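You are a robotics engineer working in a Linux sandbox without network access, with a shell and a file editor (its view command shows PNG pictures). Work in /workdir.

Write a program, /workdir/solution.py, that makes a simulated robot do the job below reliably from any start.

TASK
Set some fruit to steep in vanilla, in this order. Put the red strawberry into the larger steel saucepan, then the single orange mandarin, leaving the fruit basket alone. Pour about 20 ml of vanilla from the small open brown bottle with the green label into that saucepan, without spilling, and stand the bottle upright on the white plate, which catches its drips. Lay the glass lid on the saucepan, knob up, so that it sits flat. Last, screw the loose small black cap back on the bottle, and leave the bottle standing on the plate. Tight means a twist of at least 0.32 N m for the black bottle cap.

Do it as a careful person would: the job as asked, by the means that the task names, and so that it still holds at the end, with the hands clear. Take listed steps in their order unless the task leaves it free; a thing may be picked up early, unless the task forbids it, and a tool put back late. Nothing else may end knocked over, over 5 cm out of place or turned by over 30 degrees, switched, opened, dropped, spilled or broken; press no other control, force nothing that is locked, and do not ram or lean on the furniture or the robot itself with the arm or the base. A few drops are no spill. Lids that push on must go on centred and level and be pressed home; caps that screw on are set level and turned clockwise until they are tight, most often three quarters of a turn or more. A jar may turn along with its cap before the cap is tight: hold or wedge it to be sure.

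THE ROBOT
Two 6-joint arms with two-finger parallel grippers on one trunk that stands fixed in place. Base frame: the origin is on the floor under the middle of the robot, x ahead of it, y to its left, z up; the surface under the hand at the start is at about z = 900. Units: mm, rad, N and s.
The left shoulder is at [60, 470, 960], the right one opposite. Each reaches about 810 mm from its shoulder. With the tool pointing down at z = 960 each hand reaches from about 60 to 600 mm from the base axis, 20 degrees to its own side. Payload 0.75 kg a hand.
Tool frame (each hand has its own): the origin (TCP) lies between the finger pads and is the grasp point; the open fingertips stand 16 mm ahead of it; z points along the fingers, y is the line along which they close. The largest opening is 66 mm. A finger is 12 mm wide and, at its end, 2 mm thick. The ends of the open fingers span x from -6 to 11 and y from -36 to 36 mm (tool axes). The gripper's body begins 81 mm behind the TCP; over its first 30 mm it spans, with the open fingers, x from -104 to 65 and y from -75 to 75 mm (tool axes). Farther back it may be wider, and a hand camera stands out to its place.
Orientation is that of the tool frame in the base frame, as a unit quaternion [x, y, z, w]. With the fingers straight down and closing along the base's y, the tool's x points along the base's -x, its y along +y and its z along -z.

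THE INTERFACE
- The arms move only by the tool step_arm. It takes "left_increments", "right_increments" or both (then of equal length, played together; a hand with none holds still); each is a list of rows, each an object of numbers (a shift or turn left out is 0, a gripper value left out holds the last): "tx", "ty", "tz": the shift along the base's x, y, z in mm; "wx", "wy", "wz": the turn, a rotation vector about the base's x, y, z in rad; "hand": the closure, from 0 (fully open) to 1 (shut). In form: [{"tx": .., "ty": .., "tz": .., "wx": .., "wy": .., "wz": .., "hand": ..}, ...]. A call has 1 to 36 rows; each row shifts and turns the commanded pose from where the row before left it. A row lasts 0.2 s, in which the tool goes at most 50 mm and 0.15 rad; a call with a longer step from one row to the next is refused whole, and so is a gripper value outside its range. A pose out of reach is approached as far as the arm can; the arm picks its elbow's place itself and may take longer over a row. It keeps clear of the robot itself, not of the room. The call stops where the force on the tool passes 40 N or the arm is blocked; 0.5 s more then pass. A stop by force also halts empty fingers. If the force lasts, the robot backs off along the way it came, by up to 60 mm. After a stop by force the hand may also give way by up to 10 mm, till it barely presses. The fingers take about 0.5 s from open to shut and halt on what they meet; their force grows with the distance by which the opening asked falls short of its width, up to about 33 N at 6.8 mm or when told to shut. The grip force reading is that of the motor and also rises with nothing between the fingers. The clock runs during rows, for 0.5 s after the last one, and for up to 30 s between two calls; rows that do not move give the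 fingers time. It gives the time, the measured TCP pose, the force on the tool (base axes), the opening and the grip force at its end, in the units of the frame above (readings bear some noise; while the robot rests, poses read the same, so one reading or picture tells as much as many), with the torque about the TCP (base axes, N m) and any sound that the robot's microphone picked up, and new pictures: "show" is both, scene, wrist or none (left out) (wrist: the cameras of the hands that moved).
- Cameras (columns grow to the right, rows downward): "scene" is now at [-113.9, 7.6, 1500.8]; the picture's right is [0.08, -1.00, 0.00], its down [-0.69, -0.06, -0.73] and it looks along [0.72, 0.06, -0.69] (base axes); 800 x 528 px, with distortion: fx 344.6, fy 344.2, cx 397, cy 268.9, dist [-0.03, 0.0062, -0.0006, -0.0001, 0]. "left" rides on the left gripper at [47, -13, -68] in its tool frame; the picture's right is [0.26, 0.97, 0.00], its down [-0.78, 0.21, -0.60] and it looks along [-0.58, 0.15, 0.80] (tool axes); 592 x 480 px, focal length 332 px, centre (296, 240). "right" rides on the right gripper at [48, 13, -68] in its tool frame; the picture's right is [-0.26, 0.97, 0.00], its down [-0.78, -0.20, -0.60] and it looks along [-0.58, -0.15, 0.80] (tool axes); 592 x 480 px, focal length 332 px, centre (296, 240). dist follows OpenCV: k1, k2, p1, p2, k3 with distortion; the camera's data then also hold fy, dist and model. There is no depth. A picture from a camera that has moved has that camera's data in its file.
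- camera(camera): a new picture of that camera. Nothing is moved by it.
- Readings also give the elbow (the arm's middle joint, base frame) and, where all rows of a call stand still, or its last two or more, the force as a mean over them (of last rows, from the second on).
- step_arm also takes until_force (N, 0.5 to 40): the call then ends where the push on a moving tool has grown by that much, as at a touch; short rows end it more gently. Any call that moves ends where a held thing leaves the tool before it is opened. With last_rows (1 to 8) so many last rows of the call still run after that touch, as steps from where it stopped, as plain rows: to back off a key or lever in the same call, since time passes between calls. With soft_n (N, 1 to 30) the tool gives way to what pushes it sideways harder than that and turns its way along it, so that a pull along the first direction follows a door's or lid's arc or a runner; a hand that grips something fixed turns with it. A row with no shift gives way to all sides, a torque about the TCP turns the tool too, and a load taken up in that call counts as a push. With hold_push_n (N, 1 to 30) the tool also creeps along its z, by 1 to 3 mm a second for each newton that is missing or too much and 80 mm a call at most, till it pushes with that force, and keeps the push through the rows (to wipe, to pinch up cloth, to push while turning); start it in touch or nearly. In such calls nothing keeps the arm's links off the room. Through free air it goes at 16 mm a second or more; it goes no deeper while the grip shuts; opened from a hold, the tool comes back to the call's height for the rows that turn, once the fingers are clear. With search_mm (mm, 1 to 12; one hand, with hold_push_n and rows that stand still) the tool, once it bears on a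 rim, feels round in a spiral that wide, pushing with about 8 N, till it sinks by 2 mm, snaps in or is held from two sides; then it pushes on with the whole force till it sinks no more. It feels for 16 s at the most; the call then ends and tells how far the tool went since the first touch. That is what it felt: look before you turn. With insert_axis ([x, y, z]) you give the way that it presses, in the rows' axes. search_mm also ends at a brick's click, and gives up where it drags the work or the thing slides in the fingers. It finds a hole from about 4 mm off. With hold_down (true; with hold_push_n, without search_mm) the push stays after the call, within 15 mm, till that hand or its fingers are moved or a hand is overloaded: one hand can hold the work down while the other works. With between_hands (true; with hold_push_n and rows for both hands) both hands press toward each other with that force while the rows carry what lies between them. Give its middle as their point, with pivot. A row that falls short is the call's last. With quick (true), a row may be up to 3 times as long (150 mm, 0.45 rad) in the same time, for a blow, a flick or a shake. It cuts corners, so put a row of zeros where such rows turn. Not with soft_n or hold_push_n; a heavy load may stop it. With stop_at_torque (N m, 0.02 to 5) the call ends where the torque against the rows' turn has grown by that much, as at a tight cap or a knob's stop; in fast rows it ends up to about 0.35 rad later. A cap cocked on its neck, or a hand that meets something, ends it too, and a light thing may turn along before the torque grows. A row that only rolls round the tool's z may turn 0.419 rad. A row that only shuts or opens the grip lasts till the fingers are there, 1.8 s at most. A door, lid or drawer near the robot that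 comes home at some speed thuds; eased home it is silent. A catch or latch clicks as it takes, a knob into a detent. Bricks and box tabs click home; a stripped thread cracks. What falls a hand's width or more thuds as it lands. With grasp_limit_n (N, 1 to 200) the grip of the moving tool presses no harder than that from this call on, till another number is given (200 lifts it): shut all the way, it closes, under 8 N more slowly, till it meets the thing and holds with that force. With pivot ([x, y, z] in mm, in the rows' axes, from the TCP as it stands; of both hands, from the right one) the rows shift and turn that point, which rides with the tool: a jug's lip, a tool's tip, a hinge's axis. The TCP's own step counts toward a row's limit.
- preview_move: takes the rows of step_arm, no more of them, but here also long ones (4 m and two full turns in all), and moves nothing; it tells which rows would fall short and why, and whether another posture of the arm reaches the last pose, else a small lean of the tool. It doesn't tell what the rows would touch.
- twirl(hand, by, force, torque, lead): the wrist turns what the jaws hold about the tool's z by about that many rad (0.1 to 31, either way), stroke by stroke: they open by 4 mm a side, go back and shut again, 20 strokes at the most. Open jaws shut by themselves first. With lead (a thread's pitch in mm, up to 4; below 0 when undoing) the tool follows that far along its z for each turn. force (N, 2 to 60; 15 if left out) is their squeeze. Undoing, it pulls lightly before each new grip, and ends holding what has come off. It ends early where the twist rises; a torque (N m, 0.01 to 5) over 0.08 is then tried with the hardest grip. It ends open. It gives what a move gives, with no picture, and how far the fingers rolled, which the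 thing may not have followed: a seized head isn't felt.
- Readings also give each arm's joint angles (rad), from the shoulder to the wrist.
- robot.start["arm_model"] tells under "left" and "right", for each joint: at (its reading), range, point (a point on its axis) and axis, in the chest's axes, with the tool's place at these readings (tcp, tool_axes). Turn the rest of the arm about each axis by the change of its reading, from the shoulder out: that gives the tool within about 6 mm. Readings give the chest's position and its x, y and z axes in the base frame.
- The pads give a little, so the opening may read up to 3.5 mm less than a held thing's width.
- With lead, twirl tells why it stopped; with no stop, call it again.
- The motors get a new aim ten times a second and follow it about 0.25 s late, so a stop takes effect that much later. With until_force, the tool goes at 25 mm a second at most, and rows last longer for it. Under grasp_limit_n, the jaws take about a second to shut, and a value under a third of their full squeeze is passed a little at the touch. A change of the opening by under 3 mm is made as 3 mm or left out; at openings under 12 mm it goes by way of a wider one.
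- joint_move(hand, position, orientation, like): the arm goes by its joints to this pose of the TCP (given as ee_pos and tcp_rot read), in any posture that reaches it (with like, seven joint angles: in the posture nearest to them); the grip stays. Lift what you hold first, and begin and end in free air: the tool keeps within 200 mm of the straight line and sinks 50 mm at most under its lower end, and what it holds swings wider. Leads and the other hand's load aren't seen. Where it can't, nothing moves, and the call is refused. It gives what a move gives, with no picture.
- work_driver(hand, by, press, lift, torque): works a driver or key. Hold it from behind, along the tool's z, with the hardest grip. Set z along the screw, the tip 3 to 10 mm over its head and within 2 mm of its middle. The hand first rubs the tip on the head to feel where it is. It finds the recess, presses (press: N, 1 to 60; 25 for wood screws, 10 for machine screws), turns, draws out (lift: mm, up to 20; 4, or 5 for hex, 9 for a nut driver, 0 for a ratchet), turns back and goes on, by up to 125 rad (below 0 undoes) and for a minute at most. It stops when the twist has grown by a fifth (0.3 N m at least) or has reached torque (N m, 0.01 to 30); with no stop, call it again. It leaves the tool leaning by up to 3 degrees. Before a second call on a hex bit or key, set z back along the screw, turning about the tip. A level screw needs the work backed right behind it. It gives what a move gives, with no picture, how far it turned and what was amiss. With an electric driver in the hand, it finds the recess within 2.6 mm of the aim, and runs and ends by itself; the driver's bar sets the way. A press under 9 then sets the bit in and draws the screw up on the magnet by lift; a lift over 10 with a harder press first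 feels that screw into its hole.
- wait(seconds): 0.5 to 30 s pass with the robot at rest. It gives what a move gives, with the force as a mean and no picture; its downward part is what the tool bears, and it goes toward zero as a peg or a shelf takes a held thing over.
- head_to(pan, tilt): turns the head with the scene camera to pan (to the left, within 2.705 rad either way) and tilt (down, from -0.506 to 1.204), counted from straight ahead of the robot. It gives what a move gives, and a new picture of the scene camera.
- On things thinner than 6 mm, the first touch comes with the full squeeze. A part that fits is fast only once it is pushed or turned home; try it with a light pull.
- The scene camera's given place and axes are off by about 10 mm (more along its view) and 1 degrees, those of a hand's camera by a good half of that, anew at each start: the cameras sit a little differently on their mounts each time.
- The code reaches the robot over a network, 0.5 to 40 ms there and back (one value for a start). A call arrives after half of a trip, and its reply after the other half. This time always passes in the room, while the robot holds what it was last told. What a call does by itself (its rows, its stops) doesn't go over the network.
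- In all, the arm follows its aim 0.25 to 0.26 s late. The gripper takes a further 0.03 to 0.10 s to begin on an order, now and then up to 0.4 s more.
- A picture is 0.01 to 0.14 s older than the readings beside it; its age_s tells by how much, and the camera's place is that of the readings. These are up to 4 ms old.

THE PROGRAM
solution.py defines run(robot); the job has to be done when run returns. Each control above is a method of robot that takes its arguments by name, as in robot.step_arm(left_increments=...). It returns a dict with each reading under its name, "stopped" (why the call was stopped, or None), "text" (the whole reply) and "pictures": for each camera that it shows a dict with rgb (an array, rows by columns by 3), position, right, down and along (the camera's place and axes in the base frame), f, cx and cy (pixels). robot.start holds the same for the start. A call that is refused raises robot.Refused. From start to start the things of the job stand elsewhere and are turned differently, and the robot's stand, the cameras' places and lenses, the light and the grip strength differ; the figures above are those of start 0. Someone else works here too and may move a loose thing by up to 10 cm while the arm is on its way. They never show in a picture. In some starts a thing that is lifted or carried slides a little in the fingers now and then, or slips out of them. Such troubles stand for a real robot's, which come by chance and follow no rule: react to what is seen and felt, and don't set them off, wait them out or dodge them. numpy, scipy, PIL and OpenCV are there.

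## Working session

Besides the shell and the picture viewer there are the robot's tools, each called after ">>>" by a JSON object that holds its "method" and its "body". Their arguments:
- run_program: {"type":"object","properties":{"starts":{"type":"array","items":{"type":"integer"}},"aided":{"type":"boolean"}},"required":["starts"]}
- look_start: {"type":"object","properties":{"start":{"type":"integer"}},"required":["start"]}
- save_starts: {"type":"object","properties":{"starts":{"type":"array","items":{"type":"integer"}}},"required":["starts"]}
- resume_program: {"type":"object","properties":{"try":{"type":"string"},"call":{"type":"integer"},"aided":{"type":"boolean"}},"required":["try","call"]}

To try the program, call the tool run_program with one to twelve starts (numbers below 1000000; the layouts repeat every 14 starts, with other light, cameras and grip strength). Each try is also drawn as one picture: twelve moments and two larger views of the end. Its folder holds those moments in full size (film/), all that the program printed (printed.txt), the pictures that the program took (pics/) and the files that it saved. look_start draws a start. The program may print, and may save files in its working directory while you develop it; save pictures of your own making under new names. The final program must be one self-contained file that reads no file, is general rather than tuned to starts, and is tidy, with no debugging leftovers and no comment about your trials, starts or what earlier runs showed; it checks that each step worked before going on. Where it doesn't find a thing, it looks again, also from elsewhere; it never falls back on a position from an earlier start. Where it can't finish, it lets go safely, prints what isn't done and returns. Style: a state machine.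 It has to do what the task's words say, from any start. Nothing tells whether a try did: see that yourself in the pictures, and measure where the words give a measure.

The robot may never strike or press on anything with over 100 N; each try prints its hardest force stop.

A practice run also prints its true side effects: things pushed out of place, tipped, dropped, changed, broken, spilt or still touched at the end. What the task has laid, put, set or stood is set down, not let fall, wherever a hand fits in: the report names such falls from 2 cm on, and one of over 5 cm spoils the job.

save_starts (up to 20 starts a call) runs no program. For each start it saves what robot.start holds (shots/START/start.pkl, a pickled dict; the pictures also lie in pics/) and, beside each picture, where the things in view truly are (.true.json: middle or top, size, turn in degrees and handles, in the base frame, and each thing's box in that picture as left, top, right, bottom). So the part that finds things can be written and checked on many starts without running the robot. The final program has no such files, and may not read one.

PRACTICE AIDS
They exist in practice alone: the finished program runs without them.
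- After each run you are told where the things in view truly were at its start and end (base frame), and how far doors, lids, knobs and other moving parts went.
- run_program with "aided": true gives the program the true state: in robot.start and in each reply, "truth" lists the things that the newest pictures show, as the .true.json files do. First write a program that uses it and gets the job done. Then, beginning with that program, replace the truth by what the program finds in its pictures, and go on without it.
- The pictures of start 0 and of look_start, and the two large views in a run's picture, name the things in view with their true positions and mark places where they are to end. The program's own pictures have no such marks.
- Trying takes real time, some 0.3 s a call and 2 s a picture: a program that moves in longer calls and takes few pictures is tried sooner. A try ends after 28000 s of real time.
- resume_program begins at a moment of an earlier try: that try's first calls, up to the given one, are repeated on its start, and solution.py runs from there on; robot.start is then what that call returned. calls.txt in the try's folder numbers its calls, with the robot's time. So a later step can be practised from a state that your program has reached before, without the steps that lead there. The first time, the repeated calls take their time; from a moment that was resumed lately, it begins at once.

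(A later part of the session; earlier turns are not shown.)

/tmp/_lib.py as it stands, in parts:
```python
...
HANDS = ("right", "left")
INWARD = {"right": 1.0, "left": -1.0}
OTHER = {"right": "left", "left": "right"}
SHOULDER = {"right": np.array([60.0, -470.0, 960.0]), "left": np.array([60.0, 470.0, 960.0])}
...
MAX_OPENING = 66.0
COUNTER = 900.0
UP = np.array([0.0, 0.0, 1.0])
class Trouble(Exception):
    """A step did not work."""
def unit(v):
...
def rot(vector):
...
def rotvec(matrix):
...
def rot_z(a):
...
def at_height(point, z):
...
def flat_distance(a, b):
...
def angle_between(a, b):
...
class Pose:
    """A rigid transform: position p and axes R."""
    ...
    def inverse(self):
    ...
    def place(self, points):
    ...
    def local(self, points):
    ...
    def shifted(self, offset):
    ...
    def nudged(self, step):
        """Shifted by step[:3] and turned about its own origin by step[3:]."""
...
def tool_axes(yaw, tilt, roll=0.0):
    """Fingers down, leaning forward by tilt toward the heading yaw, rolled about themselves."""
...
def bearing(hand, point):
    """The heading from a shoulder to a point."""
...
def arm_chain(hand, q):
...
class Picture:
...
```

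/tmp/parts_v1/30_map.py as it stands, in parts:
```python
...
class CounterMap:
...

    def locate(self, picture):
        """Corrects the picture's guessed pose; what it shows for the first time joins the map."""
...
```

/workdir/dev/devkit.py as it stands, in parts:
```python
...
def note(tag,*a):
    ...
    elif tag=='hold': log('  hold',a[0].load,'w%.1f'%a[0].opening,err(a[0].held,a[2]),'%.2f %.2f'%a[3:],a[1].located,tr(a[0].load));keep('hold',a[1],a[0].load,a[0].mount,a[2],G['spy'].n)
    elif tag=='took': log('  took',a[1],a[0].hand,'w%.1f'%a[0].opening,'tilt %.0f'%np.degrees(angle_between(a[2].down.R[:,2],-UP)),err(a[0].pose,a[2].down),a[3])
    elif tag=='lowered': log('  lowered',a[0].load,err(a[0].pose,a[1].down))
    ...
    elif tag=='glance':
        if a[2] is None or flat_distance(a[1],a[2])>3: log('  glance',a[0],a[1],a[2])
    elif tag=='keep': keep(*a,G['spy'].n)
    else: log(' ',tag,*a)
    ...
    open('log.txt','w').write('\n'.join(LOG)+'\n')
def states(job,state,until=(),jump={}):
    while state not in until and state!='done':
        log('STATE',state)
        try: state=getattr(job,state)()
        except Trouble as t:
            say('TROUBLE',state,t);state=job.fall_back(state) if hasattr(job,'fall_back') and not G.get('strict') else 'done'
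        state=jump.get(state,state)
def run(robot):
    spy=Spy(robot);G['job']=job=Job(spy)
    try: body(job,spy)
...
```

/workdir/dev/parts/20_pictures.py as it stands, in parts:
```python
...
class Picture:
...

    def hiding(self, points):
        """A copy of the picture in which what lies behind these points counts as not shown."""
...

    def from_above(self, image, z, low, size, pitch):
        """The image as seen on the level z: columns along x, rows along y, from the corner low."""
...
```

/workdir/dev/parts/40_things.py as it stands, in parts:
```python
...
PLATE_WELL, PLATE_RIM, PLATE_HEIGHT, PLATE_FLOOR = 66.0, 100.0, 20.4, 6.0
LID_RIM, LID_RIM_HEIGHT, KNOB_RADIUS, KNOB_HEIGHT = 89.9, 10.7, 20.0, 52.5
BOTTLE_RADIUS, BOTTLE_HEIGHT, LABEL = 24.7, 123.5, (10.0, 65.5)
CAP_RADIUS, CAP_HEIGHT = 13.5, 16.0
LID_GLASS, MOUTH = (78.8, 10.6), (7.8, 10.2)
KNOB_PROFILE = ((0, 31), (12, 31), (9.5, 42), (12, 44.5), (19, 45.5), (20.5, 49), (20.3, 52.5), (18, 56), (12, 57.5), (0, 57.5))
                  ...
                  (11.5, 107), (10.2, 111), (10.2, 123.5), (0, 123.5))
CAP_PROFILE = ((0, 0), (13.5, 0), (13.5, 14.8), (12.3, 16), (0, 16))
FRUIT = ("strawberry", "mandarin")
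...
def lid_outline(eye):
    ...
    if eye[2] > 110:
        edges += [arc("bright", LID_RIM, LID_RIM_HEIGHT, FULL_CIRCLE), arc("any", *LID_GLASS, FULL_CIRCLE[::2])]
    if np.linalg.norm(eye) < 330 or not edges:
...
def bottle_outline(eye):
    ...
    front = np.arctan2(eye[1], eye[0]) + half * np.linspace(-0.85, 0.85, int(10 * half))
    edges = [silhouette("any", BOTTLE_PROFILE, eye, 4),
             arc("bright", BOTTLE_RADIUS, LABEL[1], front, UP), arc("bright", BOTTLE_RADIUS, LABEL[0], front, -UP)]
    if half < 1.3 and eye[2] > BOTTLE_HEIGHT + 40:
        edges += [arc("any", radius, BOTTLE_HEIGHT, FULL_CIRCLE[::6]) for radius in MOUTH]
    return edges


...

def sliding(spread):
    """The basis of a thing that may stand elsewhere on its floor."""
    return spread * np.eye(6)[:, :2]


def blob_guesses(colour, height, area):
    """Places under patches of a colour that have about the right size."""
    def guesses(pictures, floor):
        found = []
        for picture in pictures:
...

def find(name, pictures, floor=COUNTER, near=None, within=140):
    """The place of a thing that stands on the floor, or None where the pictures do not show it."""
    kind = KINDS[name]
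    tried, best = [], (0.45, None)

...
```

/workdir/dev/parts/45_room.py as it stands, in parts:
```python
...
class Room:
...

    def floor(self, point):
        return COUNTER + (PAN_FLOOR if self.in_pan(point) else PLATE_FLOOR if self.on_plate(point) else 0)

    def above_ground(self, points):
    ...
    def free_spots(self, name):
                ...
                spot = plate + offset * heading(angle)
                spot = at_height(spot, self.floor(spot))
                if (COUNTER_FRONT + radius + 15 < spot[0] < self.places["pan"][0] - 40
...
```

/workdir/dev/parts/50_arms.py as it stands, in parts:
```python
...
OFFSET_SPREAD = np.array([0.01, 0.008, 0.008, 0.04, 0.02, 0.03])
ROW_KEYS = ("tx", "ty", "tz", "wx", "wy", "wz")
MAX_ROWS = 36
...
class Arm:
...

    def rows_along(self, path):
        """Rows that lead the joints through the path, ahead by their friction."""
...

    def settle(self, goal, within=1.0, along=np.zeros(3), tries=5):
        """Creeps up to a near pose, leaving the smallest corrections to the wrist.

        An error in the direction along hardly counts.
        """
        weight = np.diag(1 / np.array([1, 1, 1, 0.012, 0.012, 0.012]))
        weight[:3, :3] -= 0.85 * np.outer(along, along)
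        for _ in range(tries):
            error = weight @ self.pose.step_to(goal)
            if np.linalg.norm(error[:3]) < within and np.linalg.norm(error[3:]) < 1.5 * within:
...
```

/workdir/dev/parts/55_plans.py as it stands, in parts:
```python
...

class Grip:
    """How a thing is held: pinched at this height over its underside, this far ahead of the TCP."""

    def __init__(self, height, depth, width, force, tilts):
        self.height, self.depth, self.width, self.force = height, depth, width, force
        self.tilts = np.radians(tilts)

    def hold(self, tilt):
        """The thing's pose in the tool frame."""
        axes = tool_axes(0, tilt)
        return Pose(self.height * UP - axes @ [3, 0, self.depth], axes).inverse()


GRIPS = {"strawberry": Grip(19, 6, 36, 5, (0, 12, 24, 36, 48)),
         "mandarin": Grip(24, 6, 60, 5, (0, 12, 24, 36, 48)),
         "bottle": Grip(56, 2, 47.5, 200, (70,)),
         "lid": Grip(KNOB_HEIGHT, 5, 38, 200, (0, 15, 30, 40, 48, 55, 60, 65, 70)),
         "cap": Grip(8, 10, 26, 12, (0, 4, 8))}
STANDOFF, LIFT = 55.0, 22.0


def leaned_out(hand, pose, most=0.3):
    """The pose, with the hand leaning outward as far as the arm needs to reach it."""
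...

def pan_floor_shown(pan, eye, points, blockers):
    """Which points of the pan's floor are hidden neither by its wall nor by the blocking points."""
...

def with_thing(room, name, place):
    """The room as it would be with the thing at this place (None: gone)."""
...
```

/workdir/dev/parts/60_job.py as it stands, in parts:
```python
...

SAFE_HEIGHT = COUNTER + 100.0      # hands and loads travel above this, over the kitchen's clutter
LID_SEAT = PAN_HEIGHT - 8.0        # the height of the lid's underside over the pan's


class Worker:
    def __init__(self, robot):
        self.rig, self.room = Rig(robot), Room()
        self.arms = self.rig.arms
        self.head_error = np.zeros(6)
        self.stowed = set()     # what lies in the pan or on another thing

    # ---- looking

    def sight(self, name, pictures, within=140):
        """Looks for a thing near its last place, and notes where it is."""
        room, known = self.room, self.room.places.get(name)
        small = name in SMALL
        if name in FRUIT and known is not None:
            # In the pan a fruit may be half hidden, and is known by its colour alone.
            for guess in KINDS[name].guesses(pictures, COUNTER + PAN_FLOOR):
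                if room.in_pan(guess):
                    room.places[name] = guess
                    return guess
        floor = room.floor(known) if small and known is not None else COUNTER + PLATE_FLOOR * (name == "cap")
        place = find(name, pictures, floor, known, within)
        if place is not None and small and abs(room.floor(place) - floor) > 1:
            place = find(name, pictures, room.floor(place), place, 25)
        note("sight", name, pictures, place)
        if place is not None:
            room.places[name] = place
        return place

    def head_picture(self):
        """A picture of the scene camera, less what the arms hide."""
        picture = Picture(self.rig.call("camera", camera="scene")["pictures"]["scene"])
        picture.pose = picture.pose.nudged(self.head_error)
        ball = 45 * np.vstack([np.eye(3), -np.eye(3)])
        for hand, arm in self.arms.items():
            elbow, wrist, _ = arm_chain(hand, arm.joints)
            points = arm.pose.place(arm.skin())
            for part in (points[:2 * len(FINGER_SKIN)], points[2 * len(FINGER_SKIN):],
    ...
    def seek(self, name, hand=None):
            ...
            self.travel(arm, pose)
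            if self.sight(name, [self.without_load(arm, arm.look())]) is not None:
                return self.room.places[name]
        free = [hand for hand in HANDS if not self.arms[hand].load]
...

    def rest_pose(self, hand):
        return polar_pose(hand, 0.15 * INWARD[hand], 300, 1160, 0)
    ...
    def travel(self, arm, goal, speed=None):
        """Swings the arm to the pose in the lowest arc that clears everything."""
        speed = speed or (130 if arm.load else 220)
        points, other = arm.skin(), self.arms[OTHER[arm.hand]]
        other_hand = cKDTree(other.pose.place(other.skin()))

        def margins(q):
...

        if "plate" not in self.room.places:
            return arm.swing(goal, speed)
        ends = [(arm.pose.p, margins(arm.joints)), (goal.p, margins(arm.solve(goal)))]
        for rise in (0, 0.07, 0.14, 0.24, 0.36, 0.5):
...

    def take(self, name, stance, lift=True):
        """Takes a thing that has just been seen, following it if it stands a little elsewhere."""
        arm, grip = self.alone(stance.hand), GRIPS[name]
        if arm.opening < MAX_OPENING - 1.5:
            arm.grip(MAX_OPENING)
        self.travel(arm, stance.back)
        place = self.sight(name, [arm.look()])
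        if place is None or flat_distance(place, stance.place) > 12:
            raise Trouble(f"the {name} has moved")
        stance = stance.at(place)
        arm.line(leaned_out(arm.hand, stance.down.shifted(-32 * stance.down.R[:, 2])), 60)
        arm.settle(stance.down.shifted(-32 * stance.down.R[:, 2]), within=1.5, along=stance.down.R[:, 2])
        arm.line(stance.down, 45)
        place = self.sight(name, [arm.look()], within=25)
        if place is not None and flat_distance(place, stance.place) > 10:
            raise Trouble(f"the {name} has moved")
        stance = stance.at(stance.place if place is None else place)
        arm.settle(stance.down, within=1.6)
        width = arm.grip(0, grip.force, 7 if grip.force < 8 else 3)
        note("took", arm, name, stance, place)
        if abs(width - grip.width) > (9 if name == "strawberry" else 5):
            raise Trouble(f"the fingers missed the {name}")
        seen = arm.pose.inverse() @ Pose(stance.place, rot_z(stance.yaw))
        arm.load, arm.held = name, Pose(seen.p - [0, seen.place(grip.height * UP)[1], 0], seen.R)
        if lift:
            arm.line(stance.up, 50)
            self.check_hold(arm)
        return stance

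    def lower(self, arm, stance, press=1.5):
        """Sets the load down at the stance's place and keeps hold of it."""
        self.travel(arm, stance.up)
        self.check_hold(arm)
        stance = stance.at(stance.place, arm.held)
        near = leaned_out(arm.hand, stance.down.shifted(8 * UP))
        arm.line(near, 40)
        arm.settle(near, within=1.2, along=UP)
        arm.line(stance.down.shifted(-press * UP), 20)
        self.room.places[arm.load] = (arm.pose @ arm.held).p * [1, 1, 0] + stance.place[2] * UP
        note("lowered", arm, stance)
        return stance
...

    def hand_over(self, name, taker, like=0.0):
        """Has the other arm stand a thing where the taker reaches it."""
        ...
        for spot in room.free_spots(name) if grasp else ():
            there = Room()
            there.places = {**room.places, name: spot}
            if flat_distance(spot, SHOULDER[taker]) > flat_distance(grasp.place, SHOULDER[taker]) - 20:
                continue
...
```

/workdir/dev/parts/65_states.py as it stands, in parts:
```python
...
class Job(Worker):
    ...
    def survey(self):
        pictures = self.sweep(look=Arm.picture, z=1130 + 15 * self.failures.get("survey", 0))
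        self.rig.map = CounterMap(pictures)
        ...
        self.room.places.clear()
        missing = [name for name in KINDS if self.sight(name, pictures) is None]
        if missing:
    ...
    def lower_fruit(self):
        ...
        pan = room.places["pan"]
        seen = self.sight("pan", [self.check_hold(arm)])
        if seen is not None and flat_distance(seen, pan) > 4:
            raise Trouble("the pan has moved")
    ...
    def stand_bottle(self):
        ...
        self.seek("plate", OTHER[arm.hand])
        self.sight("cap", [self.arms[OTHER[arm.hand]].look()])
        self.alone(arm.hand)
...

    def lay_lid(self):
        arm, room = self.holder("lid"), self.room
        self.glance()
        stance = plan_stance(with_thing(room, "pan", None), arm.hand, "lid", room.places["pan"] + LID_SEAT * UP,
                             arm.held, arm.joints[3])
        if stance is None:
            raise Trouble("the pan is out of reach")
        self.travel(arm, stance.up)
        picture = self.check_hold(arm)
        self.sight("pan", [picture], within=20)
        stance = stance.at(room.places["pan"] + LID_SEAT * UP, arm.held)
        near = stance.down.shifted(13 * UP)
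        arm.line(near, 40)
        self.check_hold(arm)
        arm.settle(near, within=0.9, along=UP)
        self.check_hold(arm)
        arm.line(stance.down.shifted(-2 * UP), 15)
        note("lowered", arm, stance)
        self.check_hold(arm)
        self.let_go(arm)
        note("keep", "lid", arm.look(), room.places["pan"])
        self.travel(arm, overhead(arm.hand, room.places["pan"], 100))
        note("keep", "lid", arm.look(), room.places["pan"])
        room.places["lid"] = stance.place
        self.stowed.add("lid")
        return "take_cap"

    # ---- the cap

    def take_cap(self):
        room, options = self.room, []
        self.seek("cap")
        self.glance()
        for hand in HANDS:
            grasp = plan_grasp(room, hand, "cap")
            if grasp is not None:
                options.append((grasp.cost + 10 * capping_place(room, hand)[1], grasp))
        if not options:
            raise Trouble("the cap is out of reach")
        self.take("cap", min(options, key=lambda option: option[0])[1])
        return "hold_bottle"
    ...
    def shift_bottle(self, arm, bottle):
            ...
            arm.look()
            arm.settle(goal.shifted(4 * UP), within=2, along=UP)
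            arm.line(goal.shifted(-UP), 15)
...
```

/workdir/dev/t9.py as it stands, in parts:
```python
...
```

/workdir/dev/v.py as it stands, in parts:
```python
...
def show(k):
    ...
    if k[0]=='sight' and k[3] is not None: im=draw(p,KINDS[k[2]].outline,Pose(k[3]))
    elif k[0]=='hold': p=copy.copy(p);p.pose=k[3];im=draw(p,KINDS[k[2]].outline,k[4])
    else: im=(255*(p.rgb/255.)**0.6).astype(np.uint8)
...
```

View /tmp/a.png

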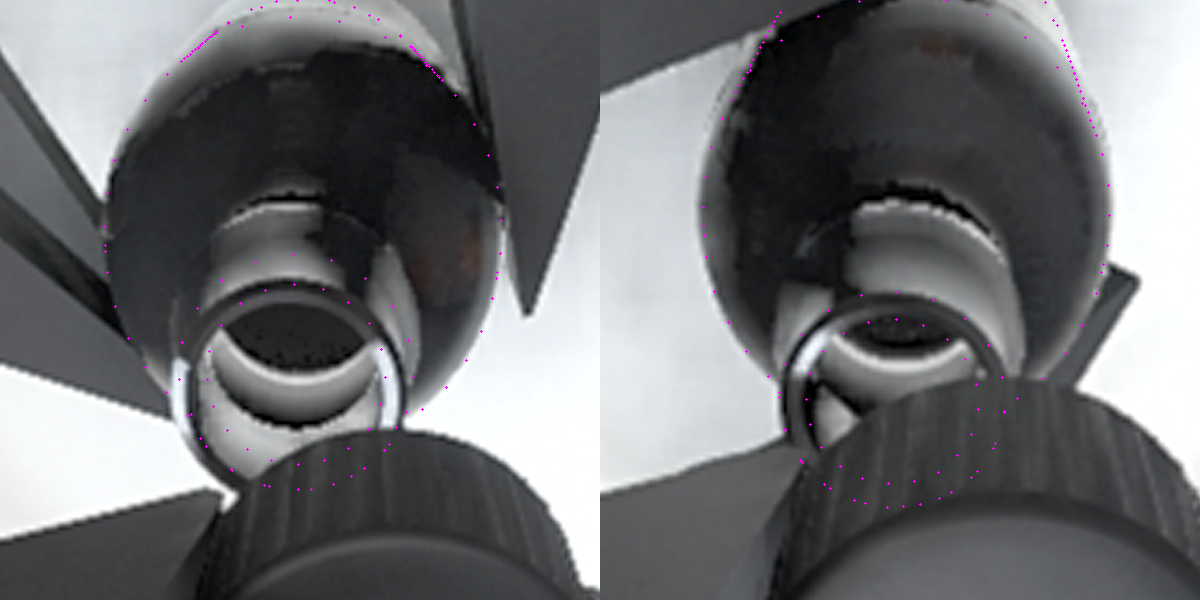

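```bash
cd /workdir/dev; cat > t13.py <<'E'
from t9 import *
P=[]
for k in [k for k in K if k[0]=='over']:
    P.append(k[1].hiding(k[3].place(np.vstack([14.3*radials(FULL_CIRCLE)+[2,0,z] for z in (1,18)]))))
def mo(ro,ri):
    def ol(eye):
        a=FULL_CIRCLE[::3];n,p,t,o=arc('dark',ri,0,a);return [arc('dark',ro,0,a),(n,p,t,-o)]
    return ol
B=np.diag([3,3,2,1e-4,1e-4,1e-4])
for ro,ri in ((10,8.3),(9.8,8.3),(10,8.6),(10,8.0),(10.2,8.4),(9.7,8.1)):
    o=[]
    for pp in (P,P[:1],P[1:]):
        pose,s,v=fit_outline(pp,mo(ro,ri),Pose([366,72,1029.5]),B,0.25);o.append('%s %.2f %.2f'%(pose.p,s,v))
    print(ro,ri,*o)
pose,s,v=fit_outline(P,mo(10,8.3),Pose([366,72,1029.5]),B,0.25)
save(tile([overlay(p,mo(10,8.3),pose,18,450,0) for p in P],2))
E
time python t13.py
```

```text
10 8.3 [ 364.97   71.96 1030.12] 0.41 1.16 [ 364.21   72.91 1034.82] 0.51 0.64 [ 364.68   71.5  1028.66] 0.49 0.49
9.8 8.3 [ 364.96   72.01 1030.19] 0.55 1.16 [ 364.58   72.37 1032.29] 0.46 0.68 [ 364.96   72.02 1030.12] 0.54 0.49
10 8.6 [ 365.02   72.07 1031.29] 0.57 1.12 [ 365.27   71.78 1029.68] 0.53 0.64 [ 364.7    71.7  1029.79] 0.70 0.46
10 8.0 [ 365.02   71.56 1030.3 ] 0.46 1.11 [ 364.32   72.27 1030.95] 0.37 0.68 [ 362.92   68.37 1029.86] 0.38 0.30
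10.2 8.4 [ 364.93   72.26 1031.38] 0.42 1.15 [ 364.59   72.6  1033.42] 0.51 0.64 [ 364.68   72.09 1030.29] 0.55 0.47
9.7 8.1 [ 364.87   71.95 1029.6 ] 0.53 1.16 [ 364.04   72.8  1034.35] 0.37 0.68 [ 365.06   72.18 1030.06] 0.49 0.49
real	0m1.021s
user	0m0.961s
sys	0m0.119s
```

View /tmp/a.png

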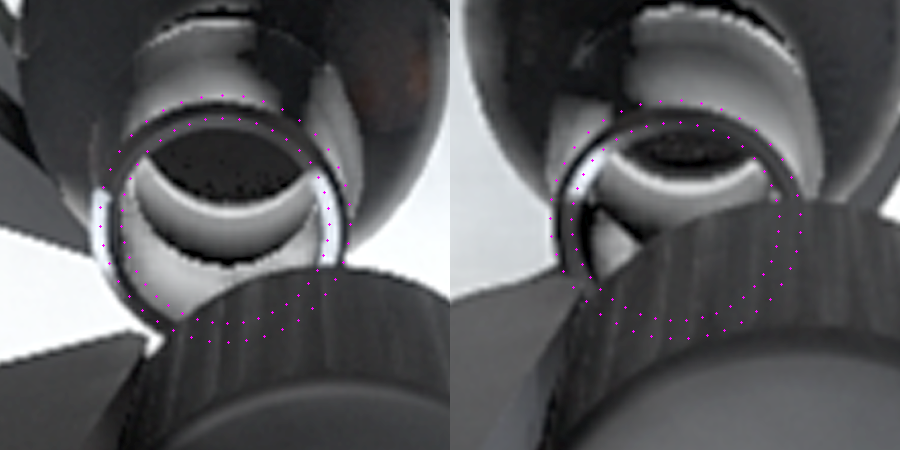

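```bash
cd /workdir/dev
python - <<'E'
from sub import *
between('40_things.py','LID_GLASS, MOUTH =','CAP_PROFILE =','''LID_GLASS, MOUTH_OUTSIDE, MOUTH_INSIDE = 78.8, 9.8, 8.5
KNOB_PROFILE = ((0, 31.2), (11.8, 31.2), (8.8, 41.4), (12, 44.5), (19.1, 47), (20.3, 49), (20.8, 53.6),
                (19.3, 56.7), (12.3, 58.6), (0, 58.6))
BOTTLE_PROFILE = ((0, 0), (22.5, 0), (24.7, 3), (24.7, 68), (23.5, 75), (21.5, 80.3), (16.5, 85.8),
                  (11.1, 90.7), (10.2, 95), (11.6, 107.2), (9.9, 111), (9.9, 123.5), (0, 123.5))
''')
sub('40_things.py',('arc("any", *LID_GLASS, FULL_CIRCLE[::2])]','\n                  arc("any", LID_GLASS, LID_RIM_HEIGHT, FULL_CIRCLE[::2])]'),
('''    edges = [silhouette("any", BOTTLE_PROFILE, eye, 4),
             arc("bright", BOTTLE_RADIUS, LABEL[1], front, UP), arc("bright", BOTTLE_RADIUS, LABEL[0], front, -UP)]
    if half < 1.3 and eye[2] > BOTTLE_HEIGHT + 40:
        edges += [arc("any", radius, BOTTLE_HEIGHT, FULL_CIRCLE[::6]) for radius in MOUTH]
    return edges
''','''    return [silhouette("any", BOTTLE_PROFILE, eye, 4),
            arc("bright", BOTTLE_RADIUS, LABEL[1], front, UP), arc("bright", BOTTLE_RADIUS, LABEL[0], front, -UP)]


def mouth_outline(_):
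    name, points, tangents, outwards = arc("dark", MOUTH_INSIDE, 0, FULL_CIRCLE[::3])
    return [arc("dark", MOUTH_OUTSIDE, 0, FULL_CIRCLE[::3]), (name, points, tangents, -outwards)]
'''),('LID_RIM, LID_RIM_HEIGHT, KNOB_RADIUS, KNOB_HEIGHT = 89.9, 10.7, 20.0, 52.5','LID_RIM, LID_RIM_HEIGHT, KNOB_RADIUS, KNOB_HEIGHT = 89.9, 10.7, 21.0, 52.0'),
('''def sliding(spread):
    """The basis of a thing that may stand elsewhere on its floor."""
    return spread * np.eye(6)[:, :2]
''','''def sliding(spread):
    """The basis of a thing that may stand elsewhere on its floor."""
    return spread * np.eye(6)[:, :2]


def about(basis, pivot, origin):
    """A basis of shifts and turns of the pivot, as those of the origin."""
    return np.vstack([basis[:3] + np.cross(basis[3:].T, origin - pivot).T, basis[3:]])
'''))
sub('30_map.py',('''    def locate(self, picture):''','''    def rescale(self, pictures, factor):
        """Grows the map, and the pictures' poses with it, about its middle."""
        middle = at_height(self.speckles.xy.mean(0), COUNTER)
        self.speckles.xy = middle[:2] + factor * (self.speckles.xy - middle[:2])
        for picture in pictures:
            picture.pose = Pose(middle + factor * (picture.pose.p - middle), picture.pose.R)

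    def locate(self, picture):'''))
sub('50_arms.py',('''    def rows_along(self, path):''','''    def wobble(self, point):
        """The basis of the errors that the arm's play leaves in the pose of a point on it."""
        turns = about(jacobian(self.hand, self.joints) * PLAY, self.pose.p, point)
        return np.c_[turns, np.eye(6)[:, :3]]

    def parts(self):
        """Clouds of points whose hulls cover the fingers, the hand, the forearm and the upper arm."""
        elbow, wrist, _ = arm_chain(self.hand, self.joints)
        points, count = self.pose.place(hand_skin(self.hand, self.opening)), len(FINGER_SKIN)
        ball = 45 * np.vstack([np.eye(3), -np.eye(3)])
        return [points[:count], points[count:2 * count], points[2 * count:],
                np.vstack([wrist + ball, elbow + ball]), np.vstack([SHOULDER[self.hand] + ball, elbow + ball])]

    def rows_along(self, path):'''),('ROW_KEYS =','PLAY = np.array([0.003, 0.004, 0.004, 0.02, 0.01, 0.015])\nROW_KEYS ='))
between('20_pictures.py','    def hiding(self','    def from_above(','''    def hiding(self, *clouds):
        """A copy of the picture in which what lies behind these clouds of points counts as not shown."""
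        mask = np.zeros(self.grey.shape, np.uint8)
        for points in clouds:
            uv = self.project(points[self.pose.local(points)[:, 2] > 10])
            if len(uv):
                cv2.fillConvexPoly(mask, cv2.convexHull(np.clip(uv, -4000, 4000).astype(np.int32)), 1)
        hidden = copy.copy(self)
        hidden.clear = self.clear & (mask == 0)
        return hidden

''')
between('55_plans.py','def pan_floor_shown(','def with_thing(','''def unblocked(eye, points, blockers):
    return cKDTree(unit(blockers - eye)).query(unit(points - eye), distance_upper_bound=0.1)[0] > 0.07


def over_pan_wall(pan, eye, points):
    """Which points of the pan's floor its wall does not hide."""
    at_rim = points + (eye - points) * (PAN_HEIGHT - PAN_FLOOR) / (eye[2] - pan[2] - PAN_FLOOR)
    return (flat_distance(points, pan) < PAN_INSIDE - 8) & (flat_distance(at_rim, pan) < PAN_INSIDE - 3)


def plan_watch(hand, pan, points, swept, blockers):
    """The pose from which the idle hand sees most of the points, clear of what the other one sweeps."""
    swept, own, best = cKDTree(swept), hand_skin(hand, MAX_OPENING), (0.0, None)
    for short in (70, 100, 130, 170, 220):
        for side in (0, -0.1, 0.1, -0.2, 0.2):
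            pose = overhead(hand, pan, short, side)
            if strain(hand, pose) is None or swept.query(pose.place(own), distance_upper_bound=60)[0].min() < 55:
                continue
            camera = pose @ NOMINAL_MOUNT[hand]
            seen = camera.local(points)
            shown = (np.all(np.abs(seen[:, :2]) < seen[:, 2:] * [0.85, 0.68], 1)
                     & ((points[:, 2] > pan[2] + PAN_HEIGHT) | over_pan_wall(pan, camera.p, points))
                     & unblocked(camera.p, points, np.vstack([blockers, pose.place(own[:2 * len(FINGER_SKIN)])])))
            merit = shown.mean() * np.cos(angle_between(camera.p - pan, UP))
            best = max(best, (merit, pose), key=lambda option: option[0])
    if best[1] is None:
        raise Trouble("there is no place from which to watch the pan")
    return best[1]


''')
between('60_job.py','SAFE_HEIGHT =','    def rest_pose(','''SAFE_HEIGHT = COUNTER + 100.0      # hands and loads travel above this, over the kitchen's clutter
LID_SEAT = PAN_HEIGHT - 5.5        # the height of the lid's underside over the pan's


class Worker:
    def __init__(self, robot):
        self.rig, self.room = Rig(robot), Room()
        self.arms = self.rig.arms
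        self.head_error = np.zeros(6)
        self.stowed = set()     # what lies in the pan or on another thing

    # ---- looking

    def sight(self, name, pictures, within=140):
        """Looks for a thing near its last place, and notes where it is."""
        room, known = self.room, self.room.places.get(name)
        if name in FRUIT and known is not None:
            # In the pan a fruit may be half hidden, and is known by its colour alone.
            for guess in KINDS[name].guesses(pictures, COUNTER + PAN_FLOOR):
                if room.in_pan(guess):
                    room.places[name] = guess
                    return guess
        floor = COUNTER + PLATE_FLOOR * (name == "cap") if known is None else room.floor(name, known)
        place = find(name, pictures, floor, known, within)
        if place is not None and abs(room.floor(name, place) - floor) > 1:
            place = find(name, pictures, room.floor(name, place), place, 25)
        note("sight", name, pictures, place)
        if place is not None:
            room.places[name] = place
        return place

    def view(self, arm):
        """A picture of the hand's camera, less what its load and the other arm hide."""
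        picture = arm.look().hiding(*self.arms[OTHER[arm.hand]].parts()[:4])
        return picture.hiding((arm.pose @ arm.held).place(load_skin(arm.load))) if arm.load in SMALL else picture

    def head_picture(self):
        picture = Picture(self.rig.call("camera", camera="scene")["pictures"]["scene"])
        picture.pose = picture.pose.nudged(self.head_error)
        loads = [(arm.pose @ arm.held).place(load_skin(arm.load)) for arm in self.arms.values() if arm.load]
        return picture.hiding(*loads, *(part for arm in self.arms.values() for part in arm.parts()))

    def align_head(self):
        """Finds the scene camera's error from the things whose places are known."""
        picture, points, pixels = self.head_picture(), np.zeros((0, 3)), np.zeros((0, 2))
        for name, place in self.room.places.items():
            seen = find(name, [picture], place[2], place, 60)
            if seen is not None:
                points = np.vstack([points, place + KINDS[name].middle * UP])
                pixels = np.vstack([pixels, picture.project(seen + KINDS[name].middle * UP)])

        def misfit(step):
            gaps = picture.project(points, picture.pose.nudged(step)) - pixels
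            return np.r_[gaps.ravel() / 0.5, step / [12, 12, 12, 0.02, 0.02, 0.02]]
        step = least_squares(misfit, np.zeros(6), loss="soft_l1", x_scale="jac").x
        self.head_error = self.head_error + step
        note("head", len(points), step * [1, 1, 1, 57, 57, 57], misfit(step)[:-6] / 2)
        note("keep", "head", picture)

    def glance(self):
        """Notes where somebody has moved things to, as far as the scene camera shows it."""
        picture, room = self.head_picture(), self.room
        for name, place in room.places.items():
            if name == "cap" or name in self.stowed or name in [arm.load for arm in self.arms.values()]:
                continue
            kind = KINDS[name]
            _, support, visible = fit_outline([picture], kind.outline, Pose(place), sliding(2.5), kind.slack)
            if visible > 0.7 and support < 0.6:
                seen = find(name, [picture], place[2], place, least=support + 0.15)
                if seen is not None and flat_distance(seen, place) > 12:
                    room.places[name] = at_height(seen, room.floor(name, seen))
                note("glance", name, place, seen, support)
        note("keep", "glance", picture)

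    def sweep(self, hands, look, z=1130):
        """Pictures of the whole counter: a near row, and a far one with the hand rolled over."""
        pictures = []
        for hand in hands:
            arm, side = self.alone(hand), INWARD[hand]
            for pose in ([polar_pose(hand, side * yaw, 330, z, -0.1) for yaw in (0.25, 0.6, 0.95)]
                         + [polar_pose(hand, side * yaw, 600, z, 0.8, side * 2.95) for yaw in (0.9, 0.6, 0.3)]):
                self.travel(arm, leaned_out(hand, pose))
                pictures.append(look(arm))
        return pictures

    def seek(self, name, hand=None):
        """Finds a thing anew: from near its last place, from beside that, then all over the counter."""
        known = self.room.places[name]
        free = [hand for hand in HANDS if not self.arms[hand].load]
        hand = hand or min(free or HANDS, key=lambda hand: flat_distance(known, SHOULDER[hand]))
        arm = self.alone(hand)
        views = [overhead(hand, known), overhead(hand, known, 100, 0.1)]
        if name == "pan" or not self.room.in_pan(known):
            views.insert(0, vantage(hand, known))
        for pose in views[:1] if arm.load else views:
            self.travel(arm, pose)
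            if self.sight(name, [self.view(arm)]) is not None:
                return self.room.places[name]
        if self.sight(name, self.sweep(free, self.view), within=2000) is None:
            raise Trouble(f"the {name} is nowhere to be seen")
        return self.room.places[name]

    def align(self, arm, name):
        """Corrects the hand's pose and a near thing's place against each other."""
        picture, place, kind = self.view(arm), self.room.places[name], KINDS[name]
        basis = sliding(4)
        if name not in FRUIT:
            basis = np.c_[basis, 0.3 * arm.wobble(place)] if picture.located else np.c_[basis / 2, arm.wobble(place)]
        pose, support, visible = fit_outline([picture], kind.outline, Pose(place), basis, kind.slack)
        note("align", arm, name, picture, place, pose, support, visible)
        if support < 0.5 or visible < 0.15:
            raise Trouble(f"the {name} is not where it was")
        if picture.located:
            place = self.room.places[name] = at_height(pose.p, place[2])
        arm.believe(Pose(place) @ pose.inverse() @ arm.pose)
        return place

    def holder(self, name):
        for arm in self.arms.values():
            if arm.load == name:
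                return arm
        raise Trouble(f"no hand holds the {name}")

    def feel_hold(self, arm):
        if abs(arm.opening - GRIPS[arm.load].width) > 8:
            raise Trouble(f"the {arm.load} has left the fingers")

    def check_hold(self, arm):
        """Makes sure that the thing is still in the fingers, and sees how it sits there."""
        self.feel_hold(arm)
        picture, kind, grip = arm.look(), KINDS[arm.load], GRIPS[arm.load]
        picture.pose = arm.mount
        basis = np.r_[3 * UP @ arm.pose.R, 0, 0, 0][:, None]
        if arm.load not in FRUIT:
            basis = np.c_[basis, about(np.diag([1.5, 0.6, 1.5, 0.01, grip.swivel, 0.01]),
                                       arm.held.place(grip.height * UP), arm.held.p)]
        held, support, visible = fit_outline([picture], kind.outline, arm.held, basis, kind.slack)
        note("hold", arm, picture, held, support, visible)
        if support > (0.75 if arm.load == "cap" else 0.55) and visible > 0.2:
            arm.held = held

    # ---- moving

''')
between('60_job.py','    def take(self','    def hand_over(','''    def take(self, name, stance, lift=True):
        """Takes a thing that has just been seen, following it if it stands a little elsewhere."""
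        arm, grip = self.alone(stance.hand), GRIPS[name]
        if arm.opening < MAX_OPENING - 1.5:
            arm.grip(MAX_OPENING)
        self.travel(arm, stance.back)
        stance = stance.at(self.align(arm, name))
        axis = stance.down.R[:, 2]
        before = leaned_out(arm.hand, stance.down.shifted(-28 * axis))
        arm.line(before, 60)
        arm.settle(before, within=2, along=axis)
        arm.line(leaned_out(arm.hand, stance.down.shifted(-4 * axis)), 45)
        stance = stance.at(self.align(arm, name))
        arm.settle(stance.down, within=grip.precision)
        width = arm.grip(0, grip.force, 7 if grip.force < 8 else 3)
        note("took", arm, name, stance)
        if abs(width - grip.width) > 6:
            raise Trouble(f"the fingers missed the {name}")
        seen = arm.pose.inverse() @ Pose(stance.place, rot_z(stance.yaw))
        arm.load, arm.held = name, Pose(seen.p - [0, seen.place(grip.height * UP)[1], 0], seen.R)
        if lift:
            arm.line(stance.up, 50)
        self.check_hold(arm)
        return stance

    def lower(self, arm, stance):
        """Sets the load down at the stance's place and keeps hold of it."""
        self.travel(arm, stance.up)
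        self.check_hold(arm)
        stance = stance.at(stance.place, arm.held)
        near = leaned_out(arm.hand, stance.down.shifted(8 * UP))
        arm.line(near, 40)
        arm.settle(near, within=1.8, along=UP)
        arm.line(stance.down.shifted(-2 * UP), 20)
        self.room.places[arm.load] = at_height((arm.pose @ arm.held).p, stance.place[2])
        note("lowered", arm, stance)

    def let_go(self, arm):
        """Opens the fingers and draws them back."""
        arm.load = None
        arm.grip(MAX_OPENING)
        arm.line(leaned_out(arm.hand, arm.pose.shifted(-STANDOFF * arm.pose.R[:, 2]), 0.5), 70)

    def put(self, arm, stance):
        name = arm.load
        self.lower(arm, stance)
        self.let_go(arm)
        self.align(arm, name)

''')
sub('60_job.py',('''            there = Room()
            there.places = {**room.places, name: spot}
''','''            there = with_thing(room, name, spot)
'''),('''        if "plate" not in self.room.places:
            return arm.swing(goal, speed)
''',''),('''        speed = speed or (130 if arm.load else 220)
''','''        speed = speed or (130 if arm.load else 220)
        if not self.room.places:
            return arm.swing(goal, speed)
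'''))
sub('45_room.py',('''    def floor(self, point):
        return COUNTER + (PAN_FLOOR if self.in_pan(point) else PLATE_FLOOR if self.on_plate(point) else 0)
''','''    def floor(self, name, point):
        """The height at which the thing would stand at this point."""
        if name == "lid" and self.in_pan(point):
            return COUNTER + LID_SEAT
        if name in SMALL and self.on_plate(point):
            return COUNTER + PLATE_FLOOR
        return COUNTER + PAN_FLOOR * (name in FRUIT and self.in_pan(point))
'''),('self.floor(spot))','self.floor(name, spot))'))
sub('60_job.py',("LID_SEAT = PAN_HEIGHT - 5.5        # the height of the lid's underside over the pan's\n",''))
sub('40_things.py',('BOTTLE_RADIUS, BOTTLE_HEIGHT, LABEL =',"LID_SEAT = PAN_HEIGHT - 5.5     # how high the lid's underside lies when it is on the pan\nBOTTLE_RADIUS, BOTTLE_HEIGHT, LABEL ="),
('near=None, within=140):','near=None, within=140, least=0.45):'),('tried, best = [], (0.45, None)','tried, best = [], (max(least, 0.45), None)'))
between('55_plans.py','class Grip:','STANDOFF, LIFT','''class Grip:
    """How a thing is held: pinched at this height over its underside, this far ahead of the TCP.

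    The fingers then stand at this width, and the thing may turn in them by about swivel.
    """

    def __init__(self, height, depth, width, force, precision, swivel, tilts):
        self.height, self.depth, self.width, self.force = height, depth, width, force
        self.precision, self.swivel, self.tilts = precision, swivel, np.radians(tilts)

    def hold(self, tilt):
        """The thing's pose in the tool frame."""
        axes = tool_axes(0, tilt)
        return Pose(self.height * UP - axes @ [3, 0, self.depth], axes).inverse()


GRIPS = {"strawberry": Grip(19, 6, 35, 5, 1.8, 0.0, (0, 12, 24, 36, 48)),
         "mandarin": Grip(24, 6, 60, 5, 1.4, 0.0, (0, 12, 24, 36, 48)),
         "bottle": Grip(56, 1, 47, 200, 1.8, 0.05, (70,)),
         "lid": Grip(KNOB_HEIGHT, 5, 39, 200, 1.4, 0.02, (0, 15, 30, 40, 48, 55, 60, 65, 70)),
         "cap": Grip(8.5, 10, 26, 12, 1.1, 0.02, (0, 4, 8))}
''')
between('65_states.py','        pictures = self.sweep(','        missing = ','''        pictures = self.sweep(HANDS, Arm.picture, 1130 + 15 * self.failures.get("survey", 0))
        self.rig.map = CounterMap(pictures)
        pictures = [picture for picture in pictures if picture.located]
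        self.rig.map.rescale(pictures, true_scale(pictures))
        note("survey", pictures)
''')
sub('65_states.py',('''        seen = self.sight("pan", [self.check_hold(arm)])
''','''        self.feel_hold(arm)
        seen = self.sight("pan", [self.view(arm)])
'''))
between('65_states.py','    def lay_lid(self):','    # ---- the cap','''    def lay_lid(self):
        arm, room = self.holder("lid"), self.room
        watcher = self.arms[OTHER[arm.hand]]
        self.glance()
        stance = plan_stance(with_thing(room, "pan", None), arm.hand, "lid", room.places["pan"] + LID_SEAT * UP,
                             arm.held, arm.joints[3])
        if stance is None:
            raise Trouble("the pan is out of reach")
        hand_points = hand_skin(arm.hand, MAX_OPENING)
        swept = np.vstack([pose.place(hand_points) for pose in (stance.down, stance.up, stance.back)])
        ring = stance.place + LID_RIM * radials(FULL_CIRCLE) + LID_RIM_HEIGHT * UP
        self.travel(watcher, plan_watch(watcher.hand, room.places["pan"], ring, swept, stance.down.place(hand_points)))
        planned, pan = room.places["pan"], self.sight("pan", [self.view(watcher)])
        if pan is None or flat_distance(pan, planned) > 15:
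            self.seek("pan", watcher.hand)
            return "lay_lid"
        stance = stance.at(pan + LID_SEAT * UP)
        self.travel(arm, stance.up)
        for _ in range(3):
            self.hover_lid(arm, watcher, stance)
            arm.line(stance.down.shifted(-2 * UP), 20)
            note("lowered", arm, stance)
            if self.lid_sits(self.watch_lid(watcher, arm.pose @ arm.held, arm.wobble(stance.place))):
                break
        self.let_go(arm)
        lid = self.watch_lid(watcher, Pose(stance.place), np.diag([4, 4, 2, 0.03, 0.03, 0]))
        room.places["lid"] = lid.p
        if not self.lid_sits(lid):
            raise Trouble("the lid does not sit flat")
        self.stowed |= {"lid", "pan"}
        return "take_cap"

    def watch_lid(self, watcher, guess, basis):
        picture = self.view(watcher)
        lid, support, visible = fit_outline([picture], lid_outline, guess, basis)
        note("lid", picture, lid, self.room.places["pan"], support, visible)
        if not picture.located or support < 0.45 or visible < 0.2:
            raise Trouble("the lid is not to be seen over the pan")
        return lid

    def hover_lid(self, arm, watcher, stance):
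        """Brings the lid just over the rim, and centres it by what the other hand sees."""
        near = leaned_out(arm.hand, stance.down.shifted(11 * UP))
        for _ in range(5):
            self.feel_hold(arm)
            lid = self.watch_lid(watcher, arm.pose @ arm.held, arm.wobble(stance.place))
            arm.believe(lid @ arm.held.inverse())
            if flat_distance(lid.p, stance.place) < 1.0 and 7 < lid.p[2] - stance.place[2] < 15:
                return
            arm.line(near, 30)
            arm.settle(near, within=0.7, along=UP, point=arm.held.p)

    def lid_sits(self, lid):
        pan = self.room.places["pan"]
        return flat_distance(lid.p, pan) < 3 and lid.p[2] < pan[2] + LID_SEAT + 2

''')
sub('50_arms.py',('''    def settle(self, goal, within=1.0, along=np.zeros(3), tries=5):
        """Creeps up to a near pose, leaving the smallest corrections to the wrist.

        An error in the direction along hardly counts.
        """''','''    def settle(self, goal, within=1.0, along=np.zeros(3), point=np.zeros(3), tries=5):
        """Creeps up to a near pose, leaving the smallest corrections to the wrist.

        What counts is the place of a point of the tool frame, and that hardly in the direction along.
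        """'''),('''        for _ in range(tries):
''','''        weight = weight @ about(np.eye(6), goal.p, goal.place(point))
        for _ in range(tries):
'''))
sub('65_states.py',('''self.sight("cap", [self.arms[OTHER[arm.hand]].look()])''','''self.sight("cap", [self.view(self.arms[OTHER[arm.hand]])])'''),
('''            arm.look()
            arm.settle(goal''','''            arm.settle(goal'''))
E
cat >> parts/40_things.py <<'E'
def true_scale(pictures):
    """By how much the pictures' common frame must grow for the steel rings to have their known size."""
    ratios = []
    for name in ("pan", "lid"):
        place = find(name, pictures)
        for picture in pictures if place is not None else ():
            toward = np.r_[unit(picture.pose.p - place), 0, 0, 0]
            pose, support, visible = fit_outline([picture], KINDS[name].outline, Pose(place),
                                                 np.c_[sliding(1.5), 3 * toward])
            if support > 0.6 and visible > 0.75:
                ratios.append((picture.pose.p[2] - pose.p[2]) / (picture.pose.p[2] - COUNTER))
    return np.clip(np.median(ratios), 0.985, 1.015) if ratios else 1.0


E
cat >> parts/65_states.py <<'E'

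    def find_mouth(self, capper, bottle):
        """The pose of the bottle's mouth, from two looks of the capping hand past the cap."""
        guess, pictures = bottle @ Pose(BOTTLE_HEIGHT * UP), []
        yaw = bearing(capper.hand, guess.p)
        for side in (-18, 18):
            over = Pose(guess.p + 38 * UP, tool_axes(yaw, 0))
            self.travel(capper, leaned_out(capper.hand, over.shifted(over.R @ [-14, side, 0])), 80)
            self.feel_hold(capper)
            pictures.append(capper.look().hiding((capper.pose @ capper.held).place(1.05 * load_skin("cap"))))
        pictures = [picture for picture in pictures if picture.located]
        mouth, support, visible = fit_outline(pictures, mouth_outline, guess, np.diag([4, 4, 1.5, 0, 0, 0])[:, :3], 0.3)
        note("mouth", pictures, guess, mouth, support, visible)
        if support < 0.4 or visible < 0.5:
            raise Trouble("the bottle's mouth is not to be seen")
        return mouth
E
python - <<'E'
p='/workdir/dev/devkit.py';s=open(p).read()
s=s.replace("""err(a[0].pose,a[2].down),a[3])""","""err(a[0].pose,a[2].down))""")
s=s.replace("        if a[2] is None or flat_distance(a[1],a[2])>3: log('  glance',a[0],a[1],a[2])","        log('  glance',a[0],a[1],a[2],'%.2f'%a[3])")
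s=s.replace("    elif tag=='keep':","""    elif tag=='align': log('  align',a[1],a[2].located,err(Pose(a[3]),a[4]),'%.2f %.2f'%a[5:],tr(a[1]));keep('fit',a[2],a[1],a[4],G['spy'].n)
    elif tag=='lid': log('  lid seen',a[1].p-a[2],np.degrees(rotvec(rot(np.cross(UP,a[1].R[:,2])))),'%.2f %.2f'%a[3:],tr('lid'));keep('fit',a[0],'lid',a[1],G['spy'].n)
    elif tag=='mouth':
        log('  mouth',a[2].p,a[2].p-a[1].p,'%.2f %.2f'%a[3:],tr('bottle'))
        for p in a[0]: keep('fit',p,'mouth',a[2],G['spy'].n)
    elif tag=='keep':""")
s=s.replace("        log('STATE',state)\n","        log('STATE',state);save_state(job,state)\n")
s=s.replace("def states(","""def freeze(x):
    if isinstance(x,(Pose,Speckles,CounterMap,Room)): return ('@',type(x).__name__,freeze(x.__dict__))
    return {k:freeze(v) for k,v in x.items()} if isinstance(x,dict) else x
def thaw(x):
    if isinstance(x,tuple) and len(x)==3 and isinstance(x[0],str) and x[0]=='@':
        c=globals()[x[1]];o=c.__new__(c);o.__dict__.update(thaw(x[2]));return o
    return {k:thaw(v) for k,v in x.items()} if isinstance(x,dict) else x
def save_state(job,state):
    if job.rig.map is None: return
    if not G.get('mapsaved'): G['mapsaved']=1;pickle.dump(freeze(job.rig.map),open('map.pkl','wb'))
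    pickle.dump(freeze({'job':{k:v for k,v in job.__dict__.items() if k not in('rig','arms')},'readings':{k:v for k,v in job.rig.readings.items() if k not in('pictures','truth')},'arms':{h:{k:v for k,v in a.__dict__.items() if k!='rig'} for h,a in job.arms.items()}}),open('state_%d.pkl'%G['spy'].n,'wb'))
def load_state(job,run,n):
    d=thaw(pickle.load(open('/workdir/runs/%s/state_%d.pkl'%(run,n),'rb')));job.__dict__.update(d['job']);job.rig.map=thaw(pickle.load(open('/workdir/runs/%s/map.pkl'%run,'rb')))
    job.rig.readings={**d['readings'],**job.rig.readings};G['spy'].n=n
    for h,a in job.arms.items(): a.__dict__.update(d['arms'][h])
def states(""")
s=s.replace("        state=jump.get(state,state)\n","        state=jump.get(state,state)\n    log('END',state);save_state(job,state)\n")
open(p,'w').write(s)
p='/workdir/dev/v.py';s=open(p).read()
s=s.replace("    elif k[0]=='hold':","    elif k[0]=='fit': im=draw(p,mouth_outline if k[2]=='mouth' else KINDS[k[2]].outline,k[3])\n    elif k[0]=='hold':")
open(p,'w').write(s)
E
cat > e10.py <<'E'
def body(job,spy):
    G['strict']=1
    states(job,'calibrate',until=['seat_cap'],jump={'take_fruit':'take_bottle','pour':'stand_bottle'})
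    if not any(a.load=='cap' for a in job.arms.values()): return
    capper=job.holder('cap');holder=job.arms[OTHER[capper.hand]]
    job.mouth=job.find_mouth(capper,holder.pose@holder.held);save_state(job,'');say('saved')
E
./exp.sh e10.py; cat > t14.py <<'E'
from lib import *
A=pickle.load(open('/tmp/survey.pkl','rb'))
for s,d in A.items():
    P=d['P']
    for p in P: p.tones={}
    T=d['truth'];a=np.linalg.norm(find('bottle',P)[:2]-find('lid',P)[:2]);b=flat_distance(T['vanilla extract bottle']['centre'],T['saucepan lid']['centre'])
    print(s,'%.4f %.4f'%(true_scale(P),b/a))
    for p in P: p.tones={}
K=loadkeep('/workdir/runs/014_start1/keep.pkl')
pl={'plate':(373.8,73,900),'pan':(632.5,136.4,900),'lid':(399,333,900),'strawberry':(340,-165,900),'mandarin':(580,298.6,900),'bottle':(409,-124,900)}
for k in [k for k in K if k[0]=='glance']:
    if k[-1]>70: pl['bottle']=(388.3,36.8,906)
    print(k[-1],[(n[:3],'%.2f %.2f'%fit_outline([k[1]],KINDS[n].outline,Pose(p),sliding(2.5),KINDS[n].slack)[1:],'%.2f'%fit_outline([k[1]],KINDS[n].outline,Pose(np.add(p,[40,-50,0])),sliding(2.5),KINDS[n].slack)[1]) for n,p in pl.items()])
E
python t14.py
```

```text
0 0.9995 1.0000
1 0.9958 0.9970
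2 0.9997 0.9993
5 1.0022 1.0020
6 1.0063 1.0077
8 0.9926 0.9945
9 0.9906 0.9942Traceback (most recent call last):
  File "/workdir/dev/t14.py", line 6, in <module>
    T=d['truth'];a=np.linalg.norm(find('bottle',P)[:2]-find('lid',P)[:2]);b=flat_distance(T['vanilla extract bottle']['centre'],T['saucepan lid']['centre'])
                                  ~~~~~~~~~~~~~~~~^^^^
TypeError: 'NoneType' object is not subscriptable
```

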